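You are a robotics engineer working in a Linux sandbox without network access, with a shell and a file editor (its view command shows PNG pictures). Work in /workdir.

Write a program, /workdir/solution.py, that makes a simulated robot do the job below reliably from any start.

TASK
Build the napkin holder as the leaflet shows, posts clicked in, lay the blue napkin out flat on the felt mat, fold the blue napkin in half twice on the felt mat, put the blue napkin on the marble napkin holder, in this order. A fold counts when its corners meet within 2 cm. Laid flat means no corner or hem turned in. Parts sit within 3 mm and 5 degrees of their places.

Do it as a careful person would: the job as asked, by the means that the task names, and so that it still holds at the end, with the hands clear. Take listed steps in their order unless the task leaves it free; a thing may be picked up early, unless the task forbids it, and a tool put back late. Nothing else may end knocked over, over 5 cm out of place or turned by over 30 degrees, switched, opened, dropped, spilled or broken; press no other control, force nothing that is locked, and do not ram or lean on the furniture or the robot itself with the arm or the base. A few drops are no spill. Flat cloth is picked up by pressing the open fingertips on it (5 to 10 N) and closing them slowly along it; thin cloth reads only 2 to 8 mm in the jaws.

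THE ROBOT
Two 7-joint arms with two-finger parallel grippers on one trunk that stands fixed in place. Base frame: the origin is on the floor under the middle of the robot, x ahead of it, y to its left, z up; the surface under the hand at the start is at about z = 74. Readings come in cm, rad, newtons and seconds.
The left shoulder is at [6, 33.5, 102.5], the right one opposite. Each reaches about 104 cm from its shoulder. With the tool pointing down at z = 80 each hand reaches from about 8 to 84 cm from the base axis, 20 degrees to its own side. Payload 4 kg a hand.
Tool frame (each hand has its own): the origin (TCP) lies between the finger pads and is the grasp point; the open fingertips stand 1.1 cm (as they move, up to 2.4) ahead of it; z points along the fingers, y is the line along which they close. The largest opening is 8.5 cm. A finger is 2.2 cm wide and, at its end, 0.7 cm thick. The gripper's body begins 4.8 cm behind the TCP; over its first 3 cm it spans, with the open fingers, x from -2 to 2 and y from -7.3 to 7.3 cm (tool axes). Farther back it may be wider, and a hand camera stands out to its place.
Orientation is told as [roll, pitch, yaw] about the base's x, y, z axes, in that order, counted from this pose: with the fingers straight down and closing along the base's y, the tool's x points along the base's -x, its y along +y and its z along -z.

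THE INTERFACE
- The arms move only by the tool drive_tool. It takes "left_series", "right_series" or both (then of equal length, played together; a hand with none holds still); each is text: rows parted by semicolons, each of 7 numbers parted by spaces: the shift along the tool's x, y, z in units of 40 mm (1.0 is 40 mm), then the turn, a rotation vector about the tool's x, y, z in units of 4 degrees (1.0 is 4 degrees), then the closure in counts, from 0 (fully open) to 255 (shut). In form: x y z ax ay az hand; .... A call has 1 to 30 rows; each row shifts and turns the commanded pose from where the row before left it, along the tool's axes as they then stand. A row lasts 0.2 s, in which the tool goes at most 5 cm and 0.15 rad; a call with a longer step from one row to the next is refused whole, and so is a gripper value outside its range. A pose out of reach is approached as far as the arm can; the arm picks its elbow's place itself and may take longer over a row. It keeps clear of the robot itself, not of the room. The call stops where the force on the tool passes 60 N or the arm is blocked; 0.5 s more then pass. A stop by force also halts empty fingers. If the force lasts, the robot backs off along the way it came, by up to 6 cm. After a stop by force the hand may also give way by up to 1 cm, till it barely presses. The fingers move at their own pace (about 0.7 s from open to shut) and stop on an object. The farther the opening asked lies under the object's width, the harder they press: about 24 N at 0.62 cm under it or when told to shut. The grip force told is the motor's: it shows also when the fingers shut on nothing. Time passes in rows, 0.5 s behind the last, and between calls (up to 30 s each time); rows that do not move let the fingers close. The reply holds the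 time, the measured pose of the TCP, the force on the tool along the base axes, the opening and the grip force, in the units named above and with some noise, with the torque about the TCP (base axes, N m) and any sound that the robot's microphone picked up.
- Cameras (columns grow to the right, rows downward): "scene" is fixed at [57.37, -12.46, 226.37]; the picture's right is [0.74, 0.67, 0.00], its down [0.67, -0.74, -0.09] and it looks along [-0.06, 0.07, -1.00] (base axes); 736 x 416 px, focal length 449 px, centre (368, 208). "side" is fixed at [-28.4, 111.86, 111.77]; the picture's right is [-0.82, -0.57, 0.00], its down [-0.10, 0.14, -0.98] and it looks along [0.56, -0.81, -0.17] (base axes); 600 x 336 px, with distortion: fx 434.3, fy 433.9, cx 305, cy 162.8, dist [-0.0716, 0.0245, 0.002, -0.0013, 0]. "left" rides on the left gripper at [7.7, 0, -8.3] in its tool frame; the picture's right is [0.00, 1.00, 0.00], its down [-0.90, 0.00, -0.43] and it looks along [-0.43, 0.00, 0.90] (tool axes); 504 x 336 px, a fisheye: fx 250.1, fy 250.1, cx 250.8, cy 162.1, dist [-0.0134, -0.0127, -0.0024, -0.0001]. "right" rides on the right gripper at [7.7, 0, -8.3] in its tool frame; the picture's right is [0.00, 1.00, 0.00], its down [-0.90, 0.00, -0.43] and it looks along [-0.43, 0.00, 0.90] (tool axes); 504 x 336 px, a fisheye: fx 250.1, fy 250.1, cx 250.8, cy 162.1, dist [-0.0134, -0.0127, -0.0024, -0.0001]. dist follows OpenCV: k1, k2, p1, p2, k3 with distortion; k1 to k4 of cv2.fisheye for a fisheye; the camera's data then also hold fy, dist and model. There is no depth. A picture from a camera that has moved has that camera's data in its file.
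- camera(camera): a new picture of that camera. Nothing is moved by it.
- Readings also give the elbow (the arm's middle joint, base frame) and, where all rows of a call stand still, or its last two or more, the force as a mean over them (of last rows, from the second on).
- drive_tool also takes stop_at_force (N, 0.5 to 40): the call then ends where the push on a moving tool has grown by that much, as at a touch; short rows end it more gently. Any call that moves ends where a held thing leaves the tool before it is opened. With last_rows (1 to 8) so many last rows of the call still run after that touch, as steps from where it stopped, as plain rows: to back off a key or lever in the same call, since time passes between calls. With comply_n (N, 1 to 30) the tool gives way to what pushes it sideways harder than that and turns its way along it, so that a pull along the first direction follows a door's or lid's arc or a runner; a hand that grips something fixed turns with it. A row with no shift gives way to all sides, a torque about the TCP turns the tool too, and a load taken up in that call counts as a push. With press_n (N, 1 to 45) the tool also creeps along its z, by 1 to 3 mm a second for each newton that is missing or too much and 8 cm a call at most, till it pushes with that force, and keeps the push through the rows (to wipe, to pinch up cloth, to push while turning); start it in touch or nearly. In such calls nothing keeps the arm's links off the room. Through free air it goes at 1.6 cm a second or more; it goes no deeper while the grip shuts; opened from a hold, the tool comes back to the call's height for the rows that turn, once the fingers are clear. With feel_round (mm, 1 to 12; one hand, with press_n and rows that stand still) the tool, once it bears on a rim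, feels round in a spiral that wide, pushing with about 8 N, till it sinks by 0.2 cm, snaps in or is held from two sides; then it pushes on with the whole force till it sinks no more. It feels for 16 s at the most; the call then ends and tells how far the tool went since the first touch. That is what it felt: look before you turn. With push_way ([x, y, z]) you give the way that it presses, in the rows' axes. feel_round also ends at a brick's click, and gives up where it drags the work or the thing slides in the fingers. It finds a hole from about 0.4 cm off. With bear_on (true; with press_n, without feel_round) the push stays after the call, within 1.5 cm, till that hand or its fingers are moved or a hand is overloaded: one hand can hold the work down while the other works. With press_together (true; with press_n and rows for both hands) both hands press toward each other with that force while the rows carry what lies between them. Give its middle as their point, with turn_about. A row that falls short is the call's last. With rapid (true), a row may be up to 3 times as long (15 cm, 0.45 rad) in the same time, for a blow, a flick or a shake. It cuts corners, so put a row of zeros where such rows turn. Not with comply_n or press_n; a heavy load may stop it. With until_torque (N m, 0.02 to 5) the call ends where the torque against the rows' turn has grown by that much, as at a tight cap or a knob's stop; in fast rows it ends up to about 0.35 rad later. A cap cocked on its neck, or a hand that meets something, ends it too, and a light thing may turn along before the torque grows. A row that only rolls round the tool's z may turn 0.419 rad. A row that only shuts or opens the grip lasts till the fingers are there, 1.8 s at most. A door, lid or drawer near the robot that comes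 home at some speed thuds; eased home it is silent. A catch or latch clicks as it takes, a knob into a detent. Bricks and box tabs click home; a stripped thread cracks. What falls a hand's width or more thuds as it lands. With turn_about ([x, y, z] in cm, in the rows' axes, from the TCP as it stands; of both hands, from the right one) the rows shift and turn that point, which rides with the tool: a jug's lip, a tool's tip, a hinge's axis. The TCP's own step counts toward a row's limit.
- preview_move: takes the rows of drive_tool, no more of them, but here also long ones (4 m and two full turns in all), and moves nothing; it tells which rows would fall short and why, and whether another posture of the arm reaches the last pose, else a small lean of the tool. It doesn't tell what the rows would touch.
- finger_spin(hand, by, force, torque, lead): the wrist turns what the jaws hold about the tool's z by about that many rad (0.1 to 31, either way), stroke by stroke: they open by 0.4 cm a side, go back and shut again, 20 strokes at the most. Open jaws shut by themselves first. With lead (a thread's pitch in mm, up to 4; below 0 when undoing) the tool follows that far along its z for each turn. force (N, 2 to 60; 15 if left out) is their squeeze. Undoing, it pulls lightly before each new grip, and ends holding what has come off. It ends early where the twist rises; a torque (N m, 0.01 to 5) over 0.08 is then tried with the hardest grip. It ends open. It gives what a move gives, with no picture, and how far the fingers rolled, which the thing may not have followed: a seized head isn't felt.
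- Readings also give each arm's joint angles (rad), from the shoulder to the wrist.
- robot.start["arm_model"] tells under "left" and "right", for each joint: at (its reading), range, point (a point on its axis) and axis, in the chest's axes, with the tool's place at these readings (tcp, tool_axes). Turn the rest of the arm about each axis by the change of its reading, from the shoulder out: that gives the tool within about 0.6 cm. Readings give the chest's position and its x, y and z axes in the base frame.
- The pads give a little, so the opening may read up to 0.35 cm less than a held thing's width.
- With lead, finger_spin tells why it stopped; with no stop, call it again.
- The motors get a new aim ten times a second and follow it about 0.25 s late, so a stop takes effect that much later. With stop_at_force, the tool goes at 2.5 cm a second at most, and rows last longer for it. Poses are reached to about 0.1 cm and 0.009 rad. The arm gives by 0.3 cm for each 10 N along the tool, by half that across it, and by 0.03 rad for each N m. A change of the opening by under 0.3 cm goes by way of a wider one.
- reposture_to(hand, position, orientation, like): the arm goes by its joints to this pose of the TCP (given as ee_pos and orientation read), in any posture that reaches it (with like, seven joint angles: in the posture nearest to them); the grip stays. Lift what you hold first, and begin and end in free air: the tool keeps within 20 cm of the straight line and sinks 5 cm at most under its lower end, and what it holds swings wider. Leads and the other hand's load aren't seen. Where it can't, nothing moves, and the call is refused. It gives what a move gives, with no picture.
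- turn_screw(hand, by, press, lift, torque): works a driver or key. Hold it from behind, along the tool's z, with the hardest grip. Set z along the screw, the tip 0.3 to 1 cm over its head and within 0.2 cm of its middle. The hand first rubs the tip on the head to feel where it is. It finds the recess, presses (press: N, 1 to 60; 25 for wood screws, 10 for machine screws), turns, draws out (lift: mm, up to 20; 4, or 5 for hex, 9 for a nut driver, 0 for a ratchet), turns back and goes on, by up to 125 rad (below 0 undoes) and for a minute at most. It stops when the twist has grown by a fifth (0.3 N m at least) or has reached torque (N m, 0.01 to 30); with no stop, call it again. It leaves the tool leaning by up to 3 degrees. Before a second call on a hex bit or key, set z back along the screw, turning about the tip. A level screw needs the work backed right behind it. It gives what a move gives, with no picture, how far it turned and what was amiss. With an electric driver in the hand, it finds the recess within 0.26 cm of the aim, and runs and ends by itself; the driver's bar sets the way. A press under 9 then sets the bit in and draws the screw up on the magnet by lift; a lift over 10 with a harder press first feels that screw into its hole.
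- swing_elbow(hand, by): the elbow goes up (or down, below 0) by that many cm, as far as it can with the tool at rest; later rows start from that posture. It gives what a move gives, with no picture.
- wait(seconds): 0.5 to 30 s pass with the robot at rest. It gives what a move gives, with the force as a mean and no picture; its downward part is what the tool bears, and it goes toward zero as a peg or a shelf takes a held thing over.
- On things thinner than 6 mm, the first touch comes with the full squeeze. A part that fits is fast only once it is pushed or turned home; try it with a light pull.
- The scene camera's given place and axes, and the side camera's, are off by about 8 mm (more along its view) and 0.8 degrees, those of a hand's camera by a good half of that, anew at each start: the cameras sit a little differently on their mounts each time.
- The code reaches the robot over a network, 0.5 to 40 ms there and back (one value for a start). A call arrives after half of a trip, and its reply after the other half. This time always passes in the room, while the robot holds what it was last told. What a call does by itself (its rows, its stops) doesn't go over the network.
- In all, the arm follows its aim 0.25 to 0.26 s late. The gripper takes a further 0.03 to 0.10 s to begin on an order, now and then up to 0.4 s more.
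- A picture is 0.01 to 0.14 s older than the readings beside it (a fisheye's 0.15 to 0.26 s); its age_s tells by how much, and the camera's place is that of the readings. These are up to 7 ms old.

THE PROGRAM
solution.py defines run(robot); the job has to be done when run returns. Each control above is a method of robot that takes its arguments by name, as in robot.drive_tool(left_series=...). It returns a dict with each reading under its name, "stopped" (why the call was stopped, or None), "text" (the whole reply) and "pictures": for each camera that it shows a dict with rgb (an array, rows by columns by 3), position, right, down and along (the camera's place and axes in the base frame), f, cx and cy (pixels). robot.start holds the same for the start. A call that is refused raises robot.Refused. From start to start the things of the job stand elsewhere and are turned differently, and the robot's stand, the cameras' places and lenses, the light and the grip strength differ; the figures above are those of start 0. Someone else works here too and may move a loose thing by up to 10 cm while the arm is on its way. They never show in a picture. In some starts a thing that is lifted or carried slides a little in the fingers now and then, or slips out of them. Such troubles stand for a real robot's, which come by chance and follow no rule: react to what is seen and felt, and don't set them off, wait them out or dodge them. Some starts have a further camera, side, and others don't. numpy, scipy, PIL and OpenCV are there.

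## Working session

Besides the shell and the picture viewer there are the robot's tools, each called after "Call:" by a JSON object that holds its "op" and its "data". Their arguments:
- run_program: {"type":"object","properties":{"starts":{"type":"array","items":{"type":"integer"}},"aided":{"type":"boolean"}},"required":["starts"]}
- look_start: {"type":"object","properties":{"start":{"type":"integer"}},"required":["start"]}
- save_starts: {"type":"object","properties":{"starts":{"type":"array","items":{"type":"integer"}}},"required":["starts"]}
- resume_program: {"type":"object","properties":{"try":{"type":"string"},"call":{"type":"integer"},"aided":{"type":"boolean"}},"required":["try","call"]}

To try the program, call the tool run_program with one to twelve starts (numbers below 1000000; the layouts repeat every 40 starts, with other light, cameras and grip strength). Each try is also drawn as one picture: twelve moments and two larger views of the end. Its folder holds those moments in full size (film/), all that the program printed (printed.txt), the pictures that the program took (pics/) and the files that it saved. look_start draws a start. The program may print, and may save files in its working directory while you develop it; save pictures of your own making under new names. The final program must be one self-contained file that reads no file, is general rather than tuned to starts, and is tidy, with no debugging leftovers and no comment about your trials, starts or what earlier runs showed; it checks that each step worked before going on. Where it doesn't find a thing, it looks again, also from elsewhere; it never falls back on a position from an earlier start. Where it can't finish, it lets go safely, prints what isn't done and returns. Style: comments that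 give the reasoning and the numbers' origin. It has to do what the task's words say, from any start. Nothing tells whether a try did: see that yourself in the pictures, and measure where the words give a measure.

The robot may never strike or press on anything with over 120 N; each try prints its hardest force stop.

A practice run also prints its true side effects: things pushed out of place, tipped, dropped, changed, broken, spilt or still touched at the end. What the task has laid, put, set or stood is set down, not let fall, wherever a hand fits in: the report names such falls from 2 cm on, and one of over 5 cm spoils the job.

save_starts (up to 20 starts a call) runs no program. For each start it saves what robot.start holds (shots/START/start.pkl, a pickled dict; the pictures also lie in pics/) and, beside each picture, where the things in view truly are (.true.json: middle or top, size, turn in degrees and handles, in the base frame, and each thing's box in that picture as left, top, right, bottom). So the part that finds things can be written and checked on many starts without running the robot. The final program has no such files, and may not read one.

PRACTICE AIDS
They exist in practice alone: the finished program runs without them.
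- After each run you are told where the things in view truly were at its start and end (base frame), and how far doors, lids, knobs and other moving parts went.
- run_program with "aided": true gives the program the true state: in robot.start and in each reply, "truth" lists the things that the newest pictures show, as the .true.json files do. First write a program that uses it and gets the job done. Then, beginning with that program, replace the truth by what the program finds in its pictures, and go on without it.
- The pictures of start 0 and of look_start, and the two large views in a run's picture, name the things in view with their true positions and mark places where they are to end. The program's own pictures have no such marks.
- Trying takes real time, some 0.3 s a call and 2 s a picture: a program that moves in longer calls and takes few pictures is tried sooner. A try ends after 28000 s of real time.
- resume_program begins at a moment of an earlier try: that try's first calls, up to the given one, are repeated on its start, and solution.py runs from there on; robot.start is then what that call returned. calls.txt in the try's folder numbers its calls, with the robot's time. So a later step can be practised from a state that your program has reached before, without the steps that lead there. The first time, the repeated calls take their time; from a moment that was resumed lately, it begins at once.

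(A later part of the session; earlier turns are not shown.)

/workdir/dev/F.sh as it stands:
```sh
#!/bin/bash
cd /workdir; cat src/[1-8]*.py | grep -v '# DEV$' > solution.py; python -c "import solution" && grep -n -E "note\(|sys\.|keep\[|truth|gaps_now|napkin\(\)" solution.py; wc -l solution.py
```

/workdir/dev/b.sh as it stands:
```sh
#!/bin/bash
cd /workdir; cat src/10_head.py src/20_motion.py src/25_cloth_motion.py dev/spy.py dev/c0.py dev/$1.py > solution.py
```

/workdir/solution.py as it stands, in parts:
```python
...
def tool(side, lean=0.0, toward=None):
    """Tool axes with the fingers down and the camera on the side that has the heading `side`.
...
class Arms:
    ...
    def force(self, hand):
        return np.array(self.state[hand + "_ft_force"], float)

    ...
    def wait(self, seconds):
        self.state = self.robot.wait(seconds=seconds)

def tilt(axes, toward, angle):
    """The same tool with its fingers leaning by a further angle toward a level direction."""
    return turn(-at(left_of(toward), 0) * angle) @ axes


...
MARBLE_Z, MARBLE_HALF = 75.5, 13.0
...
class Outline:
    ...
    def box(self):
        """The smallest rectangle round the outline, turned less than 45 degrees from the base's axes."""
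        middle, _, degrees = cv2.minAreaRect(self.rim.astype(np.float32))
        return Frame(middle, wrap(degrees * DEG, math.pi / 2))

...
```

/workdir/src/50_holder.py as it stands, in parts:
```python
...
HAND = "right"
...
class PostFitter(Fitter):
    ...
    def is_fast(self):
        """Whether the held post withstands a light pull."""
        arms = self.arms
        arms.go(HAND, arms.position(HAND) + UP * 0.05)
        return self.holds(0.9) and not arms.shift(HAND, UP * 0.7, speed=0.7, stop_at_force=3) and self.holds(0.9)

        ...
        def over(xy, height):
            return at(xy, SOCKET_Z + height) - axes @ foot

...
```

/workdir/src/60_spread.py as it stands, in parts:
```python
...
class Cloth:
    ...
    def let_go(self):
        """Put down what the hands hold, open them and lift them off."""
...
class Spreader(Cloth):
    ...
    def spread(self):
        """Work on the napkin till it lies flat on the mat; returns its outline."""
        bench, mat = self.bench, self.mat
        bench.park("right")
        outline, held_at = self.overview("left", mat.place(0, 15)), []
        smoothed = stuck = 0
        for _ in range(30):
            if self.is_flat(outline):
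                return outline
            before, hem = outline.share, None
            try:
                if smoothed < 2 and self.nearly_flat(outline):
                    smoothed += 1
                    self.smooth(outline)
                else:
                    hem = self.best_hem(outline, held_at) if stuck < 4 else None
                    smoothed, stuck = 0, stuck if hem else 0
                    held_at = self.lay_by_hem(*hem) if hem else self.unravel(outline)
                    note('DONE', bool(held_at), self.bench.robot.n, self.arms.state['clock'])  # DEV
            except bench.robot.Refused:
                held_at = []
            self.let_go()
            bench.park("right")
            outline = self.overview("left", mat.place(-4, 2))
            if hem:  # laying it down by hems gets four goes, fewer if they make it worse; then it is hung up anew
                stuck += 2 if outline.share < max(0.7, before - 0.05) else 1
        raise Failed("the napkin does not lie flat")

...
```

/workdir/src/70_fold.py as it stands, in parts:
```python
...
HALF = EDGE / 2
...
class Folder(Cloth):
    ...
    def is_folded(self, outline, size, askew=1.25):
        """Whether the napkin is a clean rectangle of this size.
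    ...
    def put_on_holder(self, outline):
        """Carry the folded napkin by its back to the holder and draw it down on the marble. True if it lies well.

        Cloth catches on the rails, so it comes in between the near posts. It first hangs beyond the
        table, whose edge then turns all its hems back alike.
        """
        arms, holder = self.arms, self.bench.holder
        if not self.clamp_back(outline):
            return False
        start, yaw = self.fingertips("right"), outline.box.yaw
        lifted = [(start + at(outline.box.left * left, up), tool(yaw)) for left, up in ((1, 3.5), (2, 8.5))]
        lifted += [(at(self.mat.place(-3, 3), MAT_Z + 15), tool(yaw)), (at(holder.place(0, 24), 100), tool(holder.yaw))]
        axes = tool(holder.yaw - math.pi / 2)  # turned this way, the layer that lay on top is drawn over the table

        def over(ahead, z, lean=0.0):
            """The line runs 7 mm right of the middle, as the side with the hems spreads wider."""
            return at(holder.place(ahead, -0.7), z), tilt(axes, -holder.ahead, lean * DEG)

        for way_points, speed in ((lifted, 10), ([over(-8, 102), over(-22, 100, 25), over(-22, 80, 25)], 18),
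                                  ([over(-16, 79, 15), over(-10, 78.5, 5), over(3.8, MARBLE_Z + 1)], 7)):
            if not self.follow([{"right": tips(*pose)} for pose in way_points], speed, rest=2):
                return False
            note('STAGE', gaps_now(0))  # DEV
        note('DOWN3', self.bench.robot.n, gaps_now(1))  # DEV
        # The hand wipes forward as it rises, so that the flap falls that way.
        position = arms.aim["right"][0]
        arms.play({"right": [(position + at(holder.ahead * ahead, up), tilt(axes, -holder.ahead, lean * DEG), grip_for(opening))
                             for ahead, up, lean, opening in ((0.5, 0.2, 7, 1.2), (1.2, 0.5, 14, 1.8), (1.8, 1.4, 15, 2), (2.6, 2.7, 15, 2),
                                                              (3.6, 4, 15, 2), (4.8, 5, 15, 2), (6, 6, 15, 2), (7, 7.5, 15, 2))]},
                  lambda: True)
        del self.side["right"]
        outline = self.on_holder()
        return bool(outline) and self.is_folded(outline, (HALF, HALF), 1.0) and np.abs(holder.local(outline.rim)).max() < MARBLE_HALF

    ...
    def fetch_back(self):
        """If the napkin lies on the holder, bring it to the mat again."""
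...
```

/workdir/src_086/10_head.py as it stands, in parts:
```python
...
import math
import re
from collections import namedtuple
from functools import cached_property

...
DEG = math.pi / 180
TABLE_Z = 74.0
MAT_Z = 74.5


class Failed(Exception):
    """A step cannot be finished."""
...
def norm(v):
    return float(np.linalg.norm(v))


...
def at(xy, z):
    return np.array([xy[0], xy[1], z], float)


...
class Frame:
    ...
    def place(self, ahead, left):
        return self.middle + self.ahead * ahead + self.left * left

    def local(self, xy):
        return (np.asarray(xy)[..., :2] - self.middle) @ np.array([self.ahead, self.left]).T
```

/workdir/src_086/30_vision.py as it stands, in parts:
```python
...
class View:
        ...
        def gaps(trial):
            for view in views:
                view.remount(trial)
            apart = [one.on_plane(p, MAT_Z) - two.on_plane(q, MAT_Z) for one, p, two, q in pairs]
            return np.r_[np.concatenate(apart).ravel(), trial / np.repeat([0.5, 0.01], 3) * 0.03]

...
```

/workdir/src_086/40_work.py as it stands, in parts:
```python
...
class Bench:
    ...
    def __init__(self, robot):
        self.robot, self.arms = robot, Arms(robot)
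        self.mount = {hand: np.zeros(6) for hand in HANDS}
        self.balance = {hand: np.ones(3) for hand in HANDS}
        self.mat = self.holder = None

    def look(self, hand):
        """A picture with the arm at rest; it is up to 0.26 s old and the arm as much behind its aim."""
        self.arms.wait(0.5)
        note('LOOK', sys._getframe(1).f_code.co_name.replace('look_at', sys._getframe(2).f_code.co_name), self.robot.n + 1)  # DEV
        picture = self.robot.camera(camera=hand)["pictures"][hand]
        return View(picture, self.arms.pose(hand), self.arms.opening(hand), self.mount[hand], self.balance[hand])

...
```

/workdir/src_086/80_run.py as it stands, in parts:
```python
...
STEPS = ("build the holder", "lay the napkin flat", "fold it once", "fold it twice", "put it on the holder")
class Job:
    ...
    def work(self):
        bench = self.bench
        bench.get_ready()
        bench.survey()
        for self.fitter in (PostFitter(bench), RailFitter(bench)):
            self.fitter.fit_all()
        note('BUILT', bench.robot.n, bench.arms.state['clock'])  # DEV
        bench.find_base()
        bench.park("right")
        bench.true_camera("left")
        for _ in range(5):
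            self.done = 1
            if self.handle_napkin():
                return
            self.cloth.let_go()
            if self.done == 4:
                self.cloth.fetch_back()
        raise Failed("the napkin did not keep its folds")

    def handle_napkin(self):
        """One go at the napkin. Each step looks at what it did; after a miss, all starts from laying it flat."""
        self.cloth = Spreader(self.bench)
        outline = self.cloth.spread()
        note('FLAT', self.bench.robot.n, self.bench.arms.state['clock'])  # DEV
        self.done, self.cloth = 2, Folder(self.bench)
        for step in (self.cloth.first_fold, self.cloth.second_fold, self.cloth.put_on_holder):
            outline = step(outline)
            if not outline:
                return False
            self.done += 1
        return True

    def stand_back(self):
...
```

```bash
cd /workdir; for s in 0 2 5 9 12 15 16 18 22 3 4; do echo "== $s"; grep -E '## (VAR|SHUT|STAGE|FOLDED)' runs/087_start$s/log.txt | python -c "
import sys,re,numpy as np
for l in sys.stdin:
    w=l.split()
    g=re.search(r'gaps(\[.*\])',l); g=eval(g.group(1)) if g else None
    if w[1]=='VAR':
        C=np.array(eval(re.search(r'T(\[\[.*\]\])',l).group(1))); f=np.array(eval(re.search(r'(\[[^\[\]]*\]) T',l).group(1)))
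        print('  VAR',w[2],'max',g[-1],'dy',np.round(C[:,1]-f[1],1).tolist(),'dx',np.round(C[:,0]-f[0],1).tolist())
    elif w[1]=='FOLDED?': print('  F',' '.join(w[3:8]),g and g[-1])
    else: print('  ',w[1],g and g[-1])
"; done
```

```text
== 0
  F [18.45, 37.01] 0.99 1.98 0 37.0
   SHUT None
  F [18.7, 18.95] 1.03 0.66 0 1.1
   SHUT 1.6
   STAGE 5.0
  VAR B max 5.8 dy [8.5, 8.6, 3.2, 8.7] dx [-12.6, -11.9, -13.2, -11.9]
  VAR D max 5.5 dy [8.5, 8.5, 3.5, 8.8] dx [-12.8, -11.9, -13.3, -12.0]
  VAR A max 6.5 dy [8.3, 8.4, 2.1, 8.6] dx [-12.8, -12.0, -12.9, -12.2]
  VAR G max 6.3 dy [8.5, 8.5, 2.5, 8.7] dx [-12.8, -12.1, -12.9, -12.0]
  VAR C max 6.6 dy [8.9, 8.8, 2.7, 9.2] dx [-12.5, -11.8, -12.9, -11.9]
  VAR E max 6.6 dy [8.5, 8.5, 2.4, 8.9] dx [-12.8, -12.1, -13.0, -12.0]
  F [18.43, 17.89] 0.88 1.52 0 6.6
== 2
  F [18.34, 36.92] 0.98 1.64 0 36.9
   SHUT None
  F [18.71, 19.08] 1.02 0.67 0 1.9
   SHUT 2.0
   STAGE 4.5
  VAR G max 1.0 dy [8.4, 8.5, 9.1, 8.6] dx [-14.5, -14.5, -13.9, -14.8]
  VAR C max 3.1 dy [9.2, 6.9, 9.9, 9.5] dx [-14.3, -14.0, -13.4, -14.2]
  VAR B max 5.7 dy [6.1, 3.5, 9.2, 8.5] dx [-15.0, -14.1, -13.9, -14.5]
  VAR E max 5.7 dy [4.2, 3.7, 9.4, 8.7] dx [-14.9, -14.0, -13.9, -14.7]
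  VAR A max 6.1 dy [3.9, 3.6, 9.7, 8.9] dx [-14.8, -13.9, -13.8, -14.7]
  VAR D max 5.7 dy [3.8, 3.7, 9.4, 8.9] dx [-14.2, -14.0, -13.8, -14.4]
  F [17.93, 18.25] 0.90 1.72 0 5.8
== 5
  F [18.42, 37.02] 0.98 1.91 0 37.3
   SHUT None
  F [18.8, 18.75] 1.02 0.34 0 0.9
   SHUT 0.8
   STAGE 1.3
  VAR G max 0.9 dy [8.8, 8.6, 8.2, 8.0] dx [-14.2, -14.0, -13.6, -13.9]
  VAR C max 1.0 dy [9.9, 9.6, 8.9, 9.2] dx [-13.4, -13.5, -13.4, -13.3]
  VAR B max 1.2 dy [9.5, 9.1, 8.3, 8.7] dx [-13.7, -13.8, -13.8, -13.7]
  VAR E max 1.1 dy [9.4, 9.1, 8.3, 8.7] dx [-14.0, -14.0, -14.0, -13.9]
  VAR A max 3.5 dy [9.2, 9.0, 5.9, 5.8] dx [-13.9, -13.8, -13.7, -13.8]
  VAR D max 3.5 dy [9.6, 9.4, 6.6, 6.1] dx [-13.5, -13.5, -13.7, -13.7]
  F [18.77, 18.09] 0.98 1.21 0 3.7
== 9
  F [18.3, 36.75] 0.99 1.60 0 37.0
   SHUT None
  F [18.9, 19.14] 1.04 0.86 0 1.8
   SHUT 1.9
   STAGE 8.1
  VAR E max 11.1 dy [-1.3, 9.5, 8.2, 9.4] dx [-12.4, -13.4, -13.7, -12.2]
  VAR A max 7.8 dy [1.8, 6.2, 8.2, 9.1] dx [-12.8, -13.5, -13.7, -12.3]
  VAR D max 7.4 dy [2.2, 6.6, 8.8, 9.2] dx [-12.7, -13.7, -13.5, -12.3]
  VAR C max 7.5 dy [2.0, 6.9, 9.0, 9.2] dx [-12.9, -13.5, -13.5, -12.4]
  VAR G max 5.6 dy [3.1, 5.1, 7.6, 8.4] dx [-13.2, -14.2, -14.0, -12.8]
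  VAR B max 6.8 dy [3.1, 6.3, 9.1, 9.5] dx [-13.0, -14.0, -13.4, -12.0]
  F [17.69, 18.62] 0.89 1.25 1123 6.4
== 12
  F [18.53, 36.71] 0.98 1.50 0 36.8
   SHUT None
  F [18.75, 19.61] 1.03 1.42 0 2.7
  F [18.41, 36.94] 0.99 2.02 0 36.9
   SHUT None
  F [18.74, 18.72] 1.03 0.53 0 1.0
   SHUT 0.9
   STAGE 3.8
  VAR B max 1.2 dy [9.0, 8.6, 9.0, 8.7] dx [-14.1, -14.0, -14.1, -14.1]
  VAR D max 1.4 dy [9.1, 8.9, 9.4, 8.9] dx [-14.1, -14.0, -14.0, -14.2]
  VAR A max 1.3 dy [8.8, 8.4, 8.8, 8.6] dx [-14.2, -14.1, -14.1, -14.1]
  VAR G max 1.6 dy [7.9, 7.6, 8.1, 8.5] dx [-14.7, -14.6, -14.5, -14.2]
== 15
  F [18.71, 36.46] 0.99 1.70 0 36.9
   SHUT None
  F [18.77, 18.5] 1.00 0.48 0 1.3
   SHUT 1.1
   STAGE 6.0
  VAR E max 1.1 dy [9.9, 9.8, 9.1, 9.7] dx [-13.6, -12.8, -13.1, -13.4]
  VAR A max 1.2 dy [10.2, 9.3, 9.2, 9.9] dx [-13.5, -13.2, -13.2, -13.4]
  VAR D max 1.0 dy [9.9, 9.5, 9.1, 9.6] dx [-13.7, -13.4, -13.4, -13.6]
  VAR C max 3.5 dy [10.1, 6.6, 9.1, 9.8] dx [-13.8, -13.7, -13.7, -13.9]
  VAR G max 3.7 dy [9.9, 6.2, 8.6, 9.5] dx [-13.9, -13.7, -14.0, -14.0]
  VAR B max 3.7 dy [9.9, 6.2, 8.5, 9.6] dx [-14.0, -13.8, -14.0, -14.2]
  F [18.79, 18.64] 1.01 0.98 0 3.7
== 16
  F [18.6, 36.6] 0.98 1.47 0 36.5
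   SHUT None
  F [18.58, 18.62] 1.01 0.44 0 1.4
   SHUT 1.6
   STAGE 4.8
  VAR B max 3.6 dy [9.9, 9.5, 8.4, 6.3] dx [-13.5, -13.6, -13.7, -13.6]
  VAR D max 3.5 dy [10.3, 10.2, 8.9, 6.8] dx [-13.3, -13.4, -13.5, -13.4]
  VAR A max 3.9 dy [10.2, 10.0, 8.6, 6.3] dx [-13.4, -13.6, -13.8, -13.6]
  VAR G max 3.9 dy [10.1, 9.9, 8.6, 6.2] dx [-13.5, -13.6, -14.0, -13.7]
  VAR C max 3.9 dy [10.3, 10.1, 8.9, 6.4] dx [-13.2, -13.3, -13.7, -13.5]
  VAR E max 3.7 dy [9.9, 9.8, 8.6, 6.2] dx [-13.5, -13.5, -13.9, -13.6]
  F [18.71, 18.43] 0.97 1.42 0 3.7
== 18
  F [18.39, 37.4] 0.99 1.60 0 36.5
== 22
  F [18.44, 37.11] 0.97 1.03 0 36.6
   SHUT None
  F [19.24, 20.27] 1.05 1.18 990 7.0
  F [18.61, 37.3] 0.98 1.73 0 36.9
   SHUT None
== 3
  F [18.57, 36.78] 0.99 1.71 0 36.8
   SHUT None
  F [19.25, 20.03] 1.01 1.99 2363 22.3
== 4
```

```bash
cd /workdir; grep -E '^##' runs/087_start1/log.txt | grep -v LOOK | cut -c1-150 | sed -n 14,75p; for s in 3 4 12 18 22 9; do echo "== $s"; grep -E '^## (FLAT|DONE|BUILT|SMOOTH)' runs/087_start$s/log.txt | cut -c4-48 | sed 's/SMOOTH.*/S/' | tr '\n' ';' | cut -c1-1100; echo; done
```

```text
## POSTS 3 T[[46.8, -51.7, 79.5], [78.1, -39.7, 78.3], [78.0, -45.2, 78.3], [77.9, -50.7, 78.3]]
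## CLOSE [[78.04, -39.58]] T[78.1, -39.7, 78.3]
## HELD [53.43, -34.83, 82.4] [-0.0, 0.01, 1.0] T[53.4, -34.9, 82.5]
## SOCKET [46.65, -28.28] [46.65, -28.31]
## touch [0.0, 0.0] 1.03 False
## pushed 1.18 True
## INSERT True T[46.8, -28.3, 79.5]
## POSTS 2 T[[46.8, -51.7, 79.5], [46.8, -28.3, 79.5], [78.0, -45.2, 78.3], [77.9, -50.7, 78.3]]
## CLOSE [[77.96, -45.08]] T[78.0, -45.2, 78.3]
## HELD [63.28, -34.72, 82.59] [0.01, 0.0, 1.0] T[63.3, -34.8, 82.6]
## SOCKET [70.16, -28.14] [70.05, -28.21]
## INSERT True T[69.4, -29.3, 79.4]
## POSTS 1 T[[46.8, -51.7, 79.5], [46.8, -28.3, 79.5], [69.3, -29.2, 79.4], [77.9, -50.7, 78.3]]
## CLOSE [[77.85, -50.57]] T[77.9, -50.7, 78.3]
## HELD [63.17, -44.97, 82.57] [0.0, 0.0, 1.0] T[63.2, -45.0, 82.6]
## SOCKET [70.22, -51.65] [70.15, -51.61]
## touch [0.0, 0.0] 0.29 False
## step 0.30 [-3.3, -0.9, 3.9] False
## step 0.58 [-2.7, -0.9, -1.2] False
## step 0.72 [0.7, -0.7, -1.5] False
## pushed 1.09 True
## INSERT True T[70.2, -51.7, 79.5]
## HEADS [46.73, -51.64] [70.12, -51.66] ['T[46.8, -51.7, 79.5]', 'T[70.2, -51.7, 79.5]']
## RAILS [[62.95, -22.8], [56.63, -1.99]] T[[63.0, -22.7, 75.0], [56.7, -2.1, 75.0]]
## CLOSE [[62.92, -22.74]] T[63.0, -22.7, 75.0]
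## HOLDER [58.26, -39.97] 0.63 T[[58.5, -40.0, 75.5]]
## OVER [([63.1, -22.5, 75.0], [0.98, 0.2, -0.03])] T[[63.2, -22.5, 75.0], [56.7, -2.1, 75.0]]
## HEADS [46.74, -51.64] [70.11, -51.65] ['T[46.8, -51.7, 79.5]', 'T[70.2, -51.7, 79.5]']
## RAILS [[63.16, -22.63], [56.53, -2.08]] T[[63.2, -22.5, 75.0], [56.7, -2.1, 75.0]]
## CLOSE [[63.19, -22.52]] T[63.2, -22.5, 75.0]
## EYE [70.13, -48.08, 85.18] [70.17, -48.2, 85.18] FAR [70.13, -51.56] [70.11, -51.65] T[58.5, -48.2, 85.2]
## ON True 0.00 T[58.4, -51.7, 82.3]
## TOP 82.74 T[58.4, -51.7, 82.3]
## HEADS [46.71, -28.22] None ['T[46.8, -28.3, 79.5]', 'T[69.3, -29.2, 79.4]']
## HOLDER [58.39, -39.72] 0.50 T[[58.5, -40.0, 75.5]]
## HEADS [46.74, -28.21] None ['T[46.8, -28.3, 79.5]', 'T[69.3, -29.2, 79.4]']
## HOLDER [58.24, -39.91] 0.47 T[[58.5, -40.0, 75.5]]
## HOLDER [58.3, -39.88] 0.48 T[[58.5, -40.0, 75.5]]
## OVER [([58.5, -51.7, 82.2], [1.0, 0.01, 0.01])] T[[58.4, -51.7, 82.3], [56.7, -2.1, 75.0]]
## TOP 82.75 T[58.4, -51.7, 82.3]
## HEADS [46.7, -28.22] None ['T[46.8, -28.3, 79.5]', 'T[69.3, -29.1, 79.3]']
## HOLDER [58.42, -39.72] 0.50 T[[58.5, -40.0, 75.5]]
## HEADS [46.72, -28.23] None ['T[46.8, -28.3, 79.5]', 'T[69.3, -29.1, 79.3]']
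## HOLDER [58.31, -39.82] 0.47 T[[58.5, -40.0, 75.5]]
## HOLDER [58.27, -39.87] 0.56 T[[58.5, -40.0, 75.5]]
## OVER [([58.5, -51.7, 82.3], [1.0, 0.02, 0.02])] T[[58.4, -51.7, 82.3], [56.7, -2.1, 75.0]]
## TOP 82.75 T[58.4, -51.7, 82.3]
## HEADS [46.72, -28.22] None ['T[46.8, -28.3, 79.5]', 'T[69.3, -29.1, 79.3]']
## HOLDER [58.29, -39.85] 0.47 T[[58.5, -40.0, 75.5]]
## HEADS [46.69, -28.21] None ['T[46.8, -28.3, 79.5]', 'T[69.3, -29.1, 79.3]']
## HOLDER [58.36, -39.95] 0.48 T[[58.5, -40.0, 75.5]]
## HOLDER [58.25, -39.9] 0.71 T[[58.5, -40.0, 75.5]]
## OVER [([58.5, -51.7, 82.1], [1.0, 0.01, 0.0])] T[[58.4, -51.7, 82.3], [56.7, -2.1, 75.0]]
## TOP 82.73 T[58.4, -51.7, 82.3]
## HEADS [46.71, -28.22] None ['T[46.8, -28.3, 79.5]', 'T[69.3, -29.1, 79.3]']
## HOLDER [58.26, -39.96] 0.56 T[[58.5, -40.0, 75.5]]
## HEADS [46.7, -28.23] None ['T[46.8, -28.3, 79.5]', 'T[69.3, -29.1, 79.3]']
## HOLDER [58.23, -39.88] 0.72 T[[58.5, -40.0, 75.5]]
## HOLDER [58.25, -39.88] 0.61 T[[58.5, -40.0, 75.5]]
## OVER [([58.4, -51.6, 82.3], [1.0, 0.03, 0.03])] T[[58.4, -51.7, 82.3], [56.7, -2.1, 75.0]]
## TOP 82.74 T[58.4, -51.7, 82.3]
## HEADS [46.73, -28.21] None ['T[46.8, -28.3, 79.5]', 'T[69.3, -29.1, 79.3]']
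== 3
BUILT 236 303.60;FLAT? 0.17 7.82 21.83 1.80 False 3;DONE True 311 441.20;FLAT? 0.87 32.36 48.23 2.22 True 3;DONE True 342 499.50;FLAT? 0.98 35.48 50.47 0.40 True 4;FLAT 349 510.40;FLAT? 0.25 15.99 24.62 0.95 False 3;DONE False 463 738.10;FLAT? 0.31 6.75 36.51 3.01 False 1;DONE False 507 826.70;FLAT? 0.35 4.90 40.71 2.21 False 1;DONE True 589 995.90;FLAT? 0.90 31.88 43.69 0.71 True 3;

== 4
BUILT 236 301.80;FLAT? 0.18 7.49 22.47 2.60 False 0;DONE False 289 400.60;FLAT? 0.33 11.65 34.31 1.66 False 1;DONE True 390 610.90;FLAT? 0.92 31.73 47.80 0.30 True 3;S;FLAT? 0.91 32.75 47.82 0.90 True 3;S;FLAT? 0.95 33.75 49.10 0.47 True 4;S;FLAT? 0.94 33.96 49.36 0.43 True 4;S;FLAT? 0.95 33.95 49.38 0.32 True 4;DONE True 473 751.50;FLAT? 0.93 33.81 49.25 0.23 True 4;S;FLAT? 0.93 34.14 49.31 0.75 True 4;S;FLAT? 0.94 34.09 49.64 0.10 True 4;S;FLAT? 0.94 34.02 49.57 0.06 True 4;S;FLAT? 0.94 34.11 49.66 0.14 True 4;DONE True 555 889.90;FLAT? 0.91 31.71 48.39 0.18 True 4;S;FLAT? 0.93 32.36 48.65 0.22 True 4;S;FLAT? 0.92 33.63 48.93 0.85 True 4;S;FLAT? 0.93 33.59 49.24 0.17 True 4;S;FLAT? 0.93 33.93 49.31 0.20 True 4;DONE True 637 1020.30;FLAT? 0.94 34.20 49.51 0.05 True 4;S;FLAT? 0.94 34.06 49.48 0.10 True 4;S;FLAT? 0.95 34.36 49.72 0.08 True 4;S;FLAT? 0.94 34.09 49.66 0.03 True 4;S;FLAT? 0.95 34.23 49.64 0.00 True 4;DONE True 719 1152.10;FLAT? 0.94 34.11 49.53 0.19 True 4;S;FLAT? 0.95 34.15 49.71 0.00 True 4;S;FLAT? 0.94 34.23 49.58 0.11 True 4;S;FLAT? 0.95 34.33 49.76 0.02 True 4;S;FLA

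== 12
BUILT 277 381.80;FLAT? 0.18 7.08 21.93 1.97 False 0;DONE True 371 576.60;FLAT? 0.97 35.16 50.14 0.14 True 4;FLAT 381 591.10;FLAT? 0.26 16.59 24.62 0.03 False 1;DONE True 512 867.10;FLAT? 0.93 31.76 47.53 0.65 True 3;S;FLAT? 0.98 35.45 50.29 0.36 True 3;FLAT? 0.98 35.57 50.30 0.30 True 4;FLAT 535 903.60;

== 18
BUILT 256 332.30;FLAT? 0.17 6.11 21.57 1.01 False 1;DONE True 354 521.20;FLAT? 0.76 26.19 43.47 0.46 True 3;DONE True 387 586.00;FLAT? 0.74 27.60 42.98 0.73 True 3;DONE True 418 647.50;FLAT? 0.80 28.40 45.31 0.48 True 3;DONE True 448 701.30;FLAT? 0.80 28.01 44.34 0.17 True 3;DONE True 480 761.80;FLAT? 0.78 28.39 43.65 0.00 True 2;DONE True 595 1008.70;FLAT? 0.86 30.57 45.88 0.79 True 4;DONE True 625 1066.20;FLAT? 0.97 35.05 49.74 0.03 True 4;FLAT 631 1075.10;

== 22
BUILT 269 336.50;FLAT? 0.20 7.59 23.48 1.61 False 0;DONE True 366 525.00;FLAT? 0.94 32.52 47.76 0.10 True 3;S;FLAT? 0.96 32.94 48.37 0.14 True 3;S;FLAT? 0.97 35.26 49.99 0.68 False 4;S;FLAT? 0.98 35.40 50.03 0.20 True 4;FLAT? 0.98 35.37 50.03 0.17 True 4;FLAT 416 598.40;FLAT? 0.26 16.20 24.94 0.22 False 2;DONE True 552 888.70;FLAT? 0.79 29.15 41.41 3.03 True 3;DONE True 609 997.10;FLAT? 0.91 33.31 48.78 1.84 False 3;DONE True 640 1057.60;FLAT? 0.96 34.73 49.95 0.48 True 4;FLAT 646 1066.70;

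== 9
BUILT 240 300.60;FLAT? 0.17 3.55 22.24 0.04 False 1;DONE False 330 480.50;FLAT? 0.39 6.19 40.38 0.20 False 0;DONE True 403 619.40;FLAT? 0.95 33.96 49.55 0.68 True 4;S;FLAT? 0.95 34.20 49.62 0.42 True 4;S;FLAT? 0.95 34.02 49.76 0.53 True 4;S;FLAT? 0.96 34.20 49.66 0.29 True 4;S;FLAT? 0.95 34.13 49.85 0.54 True 4;DONE True 486 754.10;FLAT? 0.93 32.37 48.66 0.94 True 4;S;FLAT? 0.93 33.92 48.71 1.67 True 4;S;FLAT? 0.95 34.95 49.81 1.57 True 4;S;FLAT? 0.95 35.06 49.82 1.82 True 4;S;FLAT? 0.95 35.25 49.92 1.59 True 4;DONE True 574 889.40;FLAT? 0.99 35.57 50.38 0.17 True 4;FLAT 580 898.20;
```

```bash
cd /workdir; grep -E '## OUTLINE' runs/087_start4/log.txt | tail -9 | head -5| cut -c1-250; awk '/## SOCKET \[70.16, -28.14\]/{c=1} c' runs/087_start1/log.txt | head -16 | cut -c1-215; grep -n "def insert" -A62 src/50_holder.py
```

```text
## OUTLINE 0.95 [-1.88, -0.08] [34.94, 36.75] -0.01 0.08 [94, 96, 98, 98] T[[72.4, 10.0, 74.6], [72.2, -26.5, 74.6], [38.5, -26.4, 74.8], [38.6, 10.3, 74.6]] 0.96
## OUTLINE 0.94 [-0.24, -0.07] [34.72, 36.75] 0.56 0.03 [95, 99, 98, 98] T[[73.8, 10.2, 74.6], [73.9, -26.5, 74.6], [40.4, -26.5, 74.8], [40.1, 10.1, 74.6]] 0.96
## OUTLINE 0.95 [-1.8, 0.05] [34.8, 36.7] 0.00 0.00 [97, 100, 98, 96] T[[72.4, 10.1, 74.6], [72.2, -26.5, 74.6], [38.6, -26.3, 74.7], [38.7, 10.4, 74.6]] 0.95
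## OUTLINE 0.94 [0.25, 0.3] [34.81, 36.76] 0.35 0.19 [95, 95, 96, 97] T[[74.4, 10.7, 74.6], [74.3, -26.0, 74.6], [41.0, -26.2, 74.7], [40.7, 10.4, 74.6]] 0.97
## OUTLINE 0.95 [-0.76, 0.23] [34.96, 36.63] -0.30 0.00 [97, 97, 98, 96] T[[73.6, 10.3, 74.6], [73.1, -26.3, 74.6], [39.6, -26.0, 74.6], [39.8, 10.7, 74.6]] 0.97
## SOCKET [70.16, -28.14] [70.05, -28.21]
116 156.0 (132) drive  | R [63.36, -35.0, 83.12] [0.1, -14.7, -54.7] F[0.5, 0.6, 0.0] o1.32/0 e-31,133 q0.0,0.3,0.8,1.9 
117 157.5 (133) drive  | R [69.84, -28.66, 83.02] [-1.4, -14.8, -54.5] F[-7.5, -4.7, 5.8] o1.54/30 e-27,128 q0.0,0.3,1.0,1.9 
118 158.7 (134) drive {'stop_at_force': 2.5} | R [69.7, -28.67, 83.0] [-1.8, -14.8, -54.5] F[-3.1, -1.7, 2.2] o1.49/30 e-27,128 q0.0,0.3,1.0,1.9 stopped in row 3 (right hand): FORCE
119 159.4 (135) drive  | R [69.67, -28.69, 83.01] [-1.8, -14.9, -54.5] F[-2.4, -2.0, 1.4] o1.44/30 e-27,128 q0.0,0.3,1.0,1.9 
120 160.9 (136) drive {'stop_at_force': 3} | R [69.49, -28.87, 83.13] [-2.3, -14.7, -54.5] F[-3.1, -2.6, 1.4] o1.36/30 e-27,128 q0.0,0.3,1.0,1.9 stopped in row 5 (right hand): FORCE
## INSERT True T[69.4, -29.3, 79.4]
121 162.8 (138) drive  | R [69.41, -28.89, 83.12] [-2.9, -14.7, -54.3] F[-0.8, -0.7, -0.8] o3.06/0 e-27,128 q0.0,0.3,1.0,1.9 
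122 163.9 (139) drive  | R [69.68, -28.76, 89.94] [-1.3, -14.7, -54.7] F[0.0, -0.7, -0.4] o3.06/0 e-28,131 q-0.0,0.3,1.1,1.9 
123 167.7 (141) drive  | R [73.75, -33.84, 95.04] [-0.4, 10.9, -179.8] F[0.9, -0.1, -0.9] o8.55/0 e-30,131 q0.3,-0.3,1.2,0.2 
124 168.7 (141) wait {'seconds': 0.5} | L [37.82, 43.95, 106.0] [0.0, 0.1, -179.8] F[0.2, 1.0, 0.1] o8.49/0 e34,144 q0.0,-0.0,1.3,0.3 | R [73.74, -33.85, 95.1] [-0.3, 11.0, -179.6] F[-0.6, -0.4, -0.4] o8.55/0 e-30,1
## LOOK two_views 125
125 pic#19 right ([[64.8, 30.7, 74.3], [72.5, 20.6, 74.2], [68.6, 38.1, 77.1], [67.8, 43.5, 74.1]], 0.19)
126 169.7 (143) drive  | R [73.79, -41.0, 95.13] [-0.5, 11.0, -179.5] F[0.5, -0.1, 0.0] o8.55/0 e-34,130 q0.3,-0.3,1.2,0.3 
127 170.7 (143) wait {'seconds': 0.5} | L [37.81, 43.96, 106.0] [0.0, 0.1, -179.8] F[-0.1, -1.6, 0.7] o8.49/0 e34,144 q0.0,-0.0,1.3,0.3 | R [73.79, -41.05, 95.14] [-0.3, 10.9, -179.6] F[0.4, -0.5, 0.7] o8.55/0 e-34,
## LOOK two_views 128
283:    def insert(self, socket, axes, foot):
284-        """Feel the held post's foot into the socket and click it in. True if it is fast then.
285-
286-        A push of 10 N on the rim can swing the post in the jaws, so the foot only touches till it is in.
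287-        """
288-        arms = self.arms
289-
290-        def over(xy, height):
291-            return at(xy, SOCKET_Z + height) - axes @ foot
292-
293-        def depth():  # the pin is 1.05 cm long
294-            return SOCKET_Z - (arms.position(HAND) + axes @ foot)[2]
295-
296-        if not (arms.go(HAND, over(socket, FOOT_Z - SOCKET_Z), axes, speed=10)
297-                and arms.go(HAND, over(socket, 0.5), speed=1.5, stop_at_force=2.5)):
298-            return self.is_fast()  # a post that slides down in the jaws can drop right in
299-        # The pin's cone finds the hole from 0.2 cm off.
300-        for spot in [np.zeros(2)] + [way(k * 60 * DEG) * 0.3 for k in (0, 3, 1, 4, 2, 5)] + list(CIRCLE[1::2] * 0.55):
301-            arms.settle(HAND, over(socket + spot, 0.5), axes)
302-            if not self.holds(0.9) or arms.shift(HAND, -UP * 2.0, speed=0.7, stop_at_force=3):
303-                return False
304-            note('touch', spot, depth(), arms.heard("snap"))  # DEV
305-            snapped = arms.heard("snap")
306-            for _ in range(8):
307-                if snapped or depth() > 0.6:
308-                    break
309-                arms.shift(HAND, -UP * 0.2, rest=2)
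310-                force, snapped = arms.force(HAND), arms.heard("snap")
311-                note('step', depth(), force, snapped)  # DEV
312-                if norm(force[:2]) > max(1.5, 0.55 * force[2]):  # the cone is on the hole's edge
313-                    arms.shift(HAND, at(unit(force[:2]) * 0.1, 0.1))
314-                elif force[2] > 4:  # the tip is on the flat rim
315-                    break
316-            if snapped or depth() > 0.6:
317-                if not snapped:
318-                    arms.shift(HAND, -UP * 1.2, speed=1.2, stop_at_force=14)
319-                    note('pushed', depth(), arms.heard("snap"))  # DEV
320-                return self.is_fast()
321-            arms.shift(HAND, UP * 0.7)
322-        return False
323-
324-
325-class RailFitter(Fitter):
326-    """A held rail is described by its middle and its direction, toward the camera's side, in the tool's axes."""
327-
328-    def __init__(self, bench):
329-        super().__init__(bench)
330-        self.railed, self.source, self.count = [], Frame(bench.mat.middle, bench.mat.yaw), 0
331-
332-    def fit_all(self):
333-        for self.count in range(24):
334-            side = 1 if -1 in self.railed else -1
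335-            if self.fit(side) and self.sits(side):
336-                self.railed.append(side)
337-            else:
338-                self.clear_base()
339-            if len(self.railed) == 2:
340-                return
341-        raise Failed("a rail is not on its posts")
342-
343-    def seated_posts(self, side):
344-        """Where the near and the far post on this side stand, seen from close by."""
345-        bench = self.bench
```

```bash
cd /workdir; python - <<'E'
def sub(f,a,b):
    s=open(f).read(); assert s.count(a)==1,(f,a,s.count(a)); open(f,'w').write(s.replace(a,b))
f='src/70_fold.py'
sub(f,'''        lifted = [(start + at(outline.box.left * left, up), tool(yaw)) for left, up in ((1, 3.5), (2, 8.5))]
        lifted += [(at(self.mat.place(-3, 3), MAT_Z + 15), tool(yaw)), (at(holder.place(0, 24), 100), tool(holder.yaw))]
''','''        lifted = [(start + at(outline.box.left * left, up), tool(yaw, droop * DEG)) for left, up, droop in ((1, 3.5, 0), (2, 8.5, 8))]
        lifted += [(at(self.mat.place(-3, 3), MAT_Z + 16), tool(yaw, 20 * DEG)), (at(holder.place(0, 24), 100), tool(holder.yaw, 20 * DEG))]
''')
sub(f,'''        def over(ahead, z, lean=0.0):
            """The line runs 7 mm right of the middle, as the side with the hems spreads wider."""
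            return at(holder.place(ahead, -0.7), z), tilt(axes, -holder.ahead, lean * DEG)
''','''        def over(ahead, z, lean=0, droop=20):
            """The line runs 7 mm right of the middle, as the side with the hems spreads wider."""
            return at(holder.place(ahead, -0.7), z), tilt(tilt(axes, -holder.left, droop * DEG), -holder.ahead, lean * DEG)
''')
sub(f,"[over(-16, 79, 15), over(-10, 78.5, 5), over(3.8, MARBLE_Z + 1)]","[over(-16, 79, 15, 18), over(-10, 78.5, 5, 8), over(3.8, MARBLE_Z + 1, 0, 0)]")
sub(f,'''        table, whose edge then turns all its hems back alike.
''','''        table, whose edge then turns all its hems back alike. The side with the open hems is carried
        lower than the crease: held out level, its single layers would buckle into pleats.
''')
sub(f,"        return bool(outline) and self.is_folded(outline, (HALF, HALF), 1.0) and np.abs(holder.local(outline.rim)).max() < MARBLE_HALF",
"""        # A pleat in a lower layer shows only as a slightly crooked outline, so less of that is allowed here.
        return (bool(outline) and self.is_folded(outline, (HALF, HALF), 0.85)
                and np.abs(holder.local(outline.rim)).max() < MARBLE_HALF)""")
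f='src/60_spread.py'
sub(f,"        for _ in range(30):\n            if self.is_flat","        for _ in range(60):\n            if self.is_flat")
sub(f,'''            if hem:  # laying''','''            if smoothed and outline.share < before + 0.01:  # smoothing that gains nothing isn't repeated
                smoothed = 2
            if hem:  # laying''')
f='src/50_holder.py'
sub(f,"            return self.is_fast()  # a post that slides down in the jaws can drop right in",
"""            # A post that slides down in the jaws can drop right in, or jam against the socket's side.
            return norm(arms.force(HAND)[:2]) < 2 and self.is_fast()""")
sub('src/10_head.py',"import re\n","import re\nimport time\n")
sub('src/10_head.py',"MAT_Z = 74.5\n","MAT_Z = 74.5\nPATIENCE = 2300  # s of real time; it must leave time to put things down before a try is cut off at 28000\n")
f='src/40_work.py'
sub(f,"        self.mat = self.holder = None\n","        self.mat = self.holder = None\n        self.began = time.monotonic()\n")
sub(f,"        self.arms.wait(0.5)\n","        if time.monotonic() - self.began > PATIENCE:\n            raise Failed(\"the time is used up\")\n        self.arms.wait(0.5)\n")
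f='src/80_run.py'
sub(f,'''        for _ in range(5):
            self.done = 1
            if self.handle_napkin():
                return
            self.cloth.let_go()
            if self.done == 4:
                self.cloth.fetch_back()
''','''        for _ in range(16):
            if self.done == 4:
                self.cloth.fetch_back()
            self.done = 1
            if self.handle_napkin():
                return
            print("Starting again; failed to", STEPS[self.done])
            self.cloth.let_go()
''')
sub(f,'''            outline = step(outline)
            if not outline:
''','''            try:
                outline = step(outline)
            except self.bench.robot.Refused:
                outline = None
            if not outline:
''')
E
dev/F.sh; python -m pyflakes solution.py 2>/dev/null | head -5; grep -n "def fit(self, corner" -A26 solution.py | grep -n -E "insert|set_down|stray"; python - <<'E'
import ast,builtins,solution as S
t=ast.parse(open('/workdir/solution.py').read())
stored={n.id for n in ast.walk(t) if isinstance(n,ast.Name) and isinstance(n.ctx,ast.Store)}|{a.arg for a in ast.walk(t) if isinstance(a,ast.arg)}|{n.name for n in ast.walk(t) if isinstance(n,(ast.FunctionDef,ast.ExceptHandler))}
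print('undefined',{n.id for n in ast.walk(t) if isinstance(n,ast.Name)}-stored-set(dir(S))-set(dir(builtins)))
E
cp solution.py dev/tested.py; sed 's/^PATIENCE = 2300 /PATIENCE = 24000 /' solution.py > dev/final.py; diff dev/tested.py dev/final.py | wc -l
```

```text
2283:            if self.handle_napkin():
2321 solution.py
4:1281-        if self.stray:
5:1282-            gripped = self.take_stray(side)
7:1284-            gripped, self.stray = self.take_from_block(), True  # until it is in its socket
undefined set()
4
```

```bash
cd /workdir; sed -i 's/time.monotonic()/time.time()/' src/40_work.py; sed -i 's/^PATIENCE = 2300 /PATIENCE = 2450 /' src/10_head.py; dev/F.sh; cp solution.py dev/tested.py; sed 's/^PATIENCE = 2450 /PATIENCE = 24000 /' solution.py > dev/final.py; diff dev/tested.py dev/final.py
```

```text
2283:            if self.handle_napkin():
2321 solution.py
24c24
< PATIENCE = 2450  # s of real time; it must leave time to put things down before a try is cut off at 28000
---
> PATIENCE = 24000  # s of real time; it must leave time to put things down before a try is cut off at 28000
```

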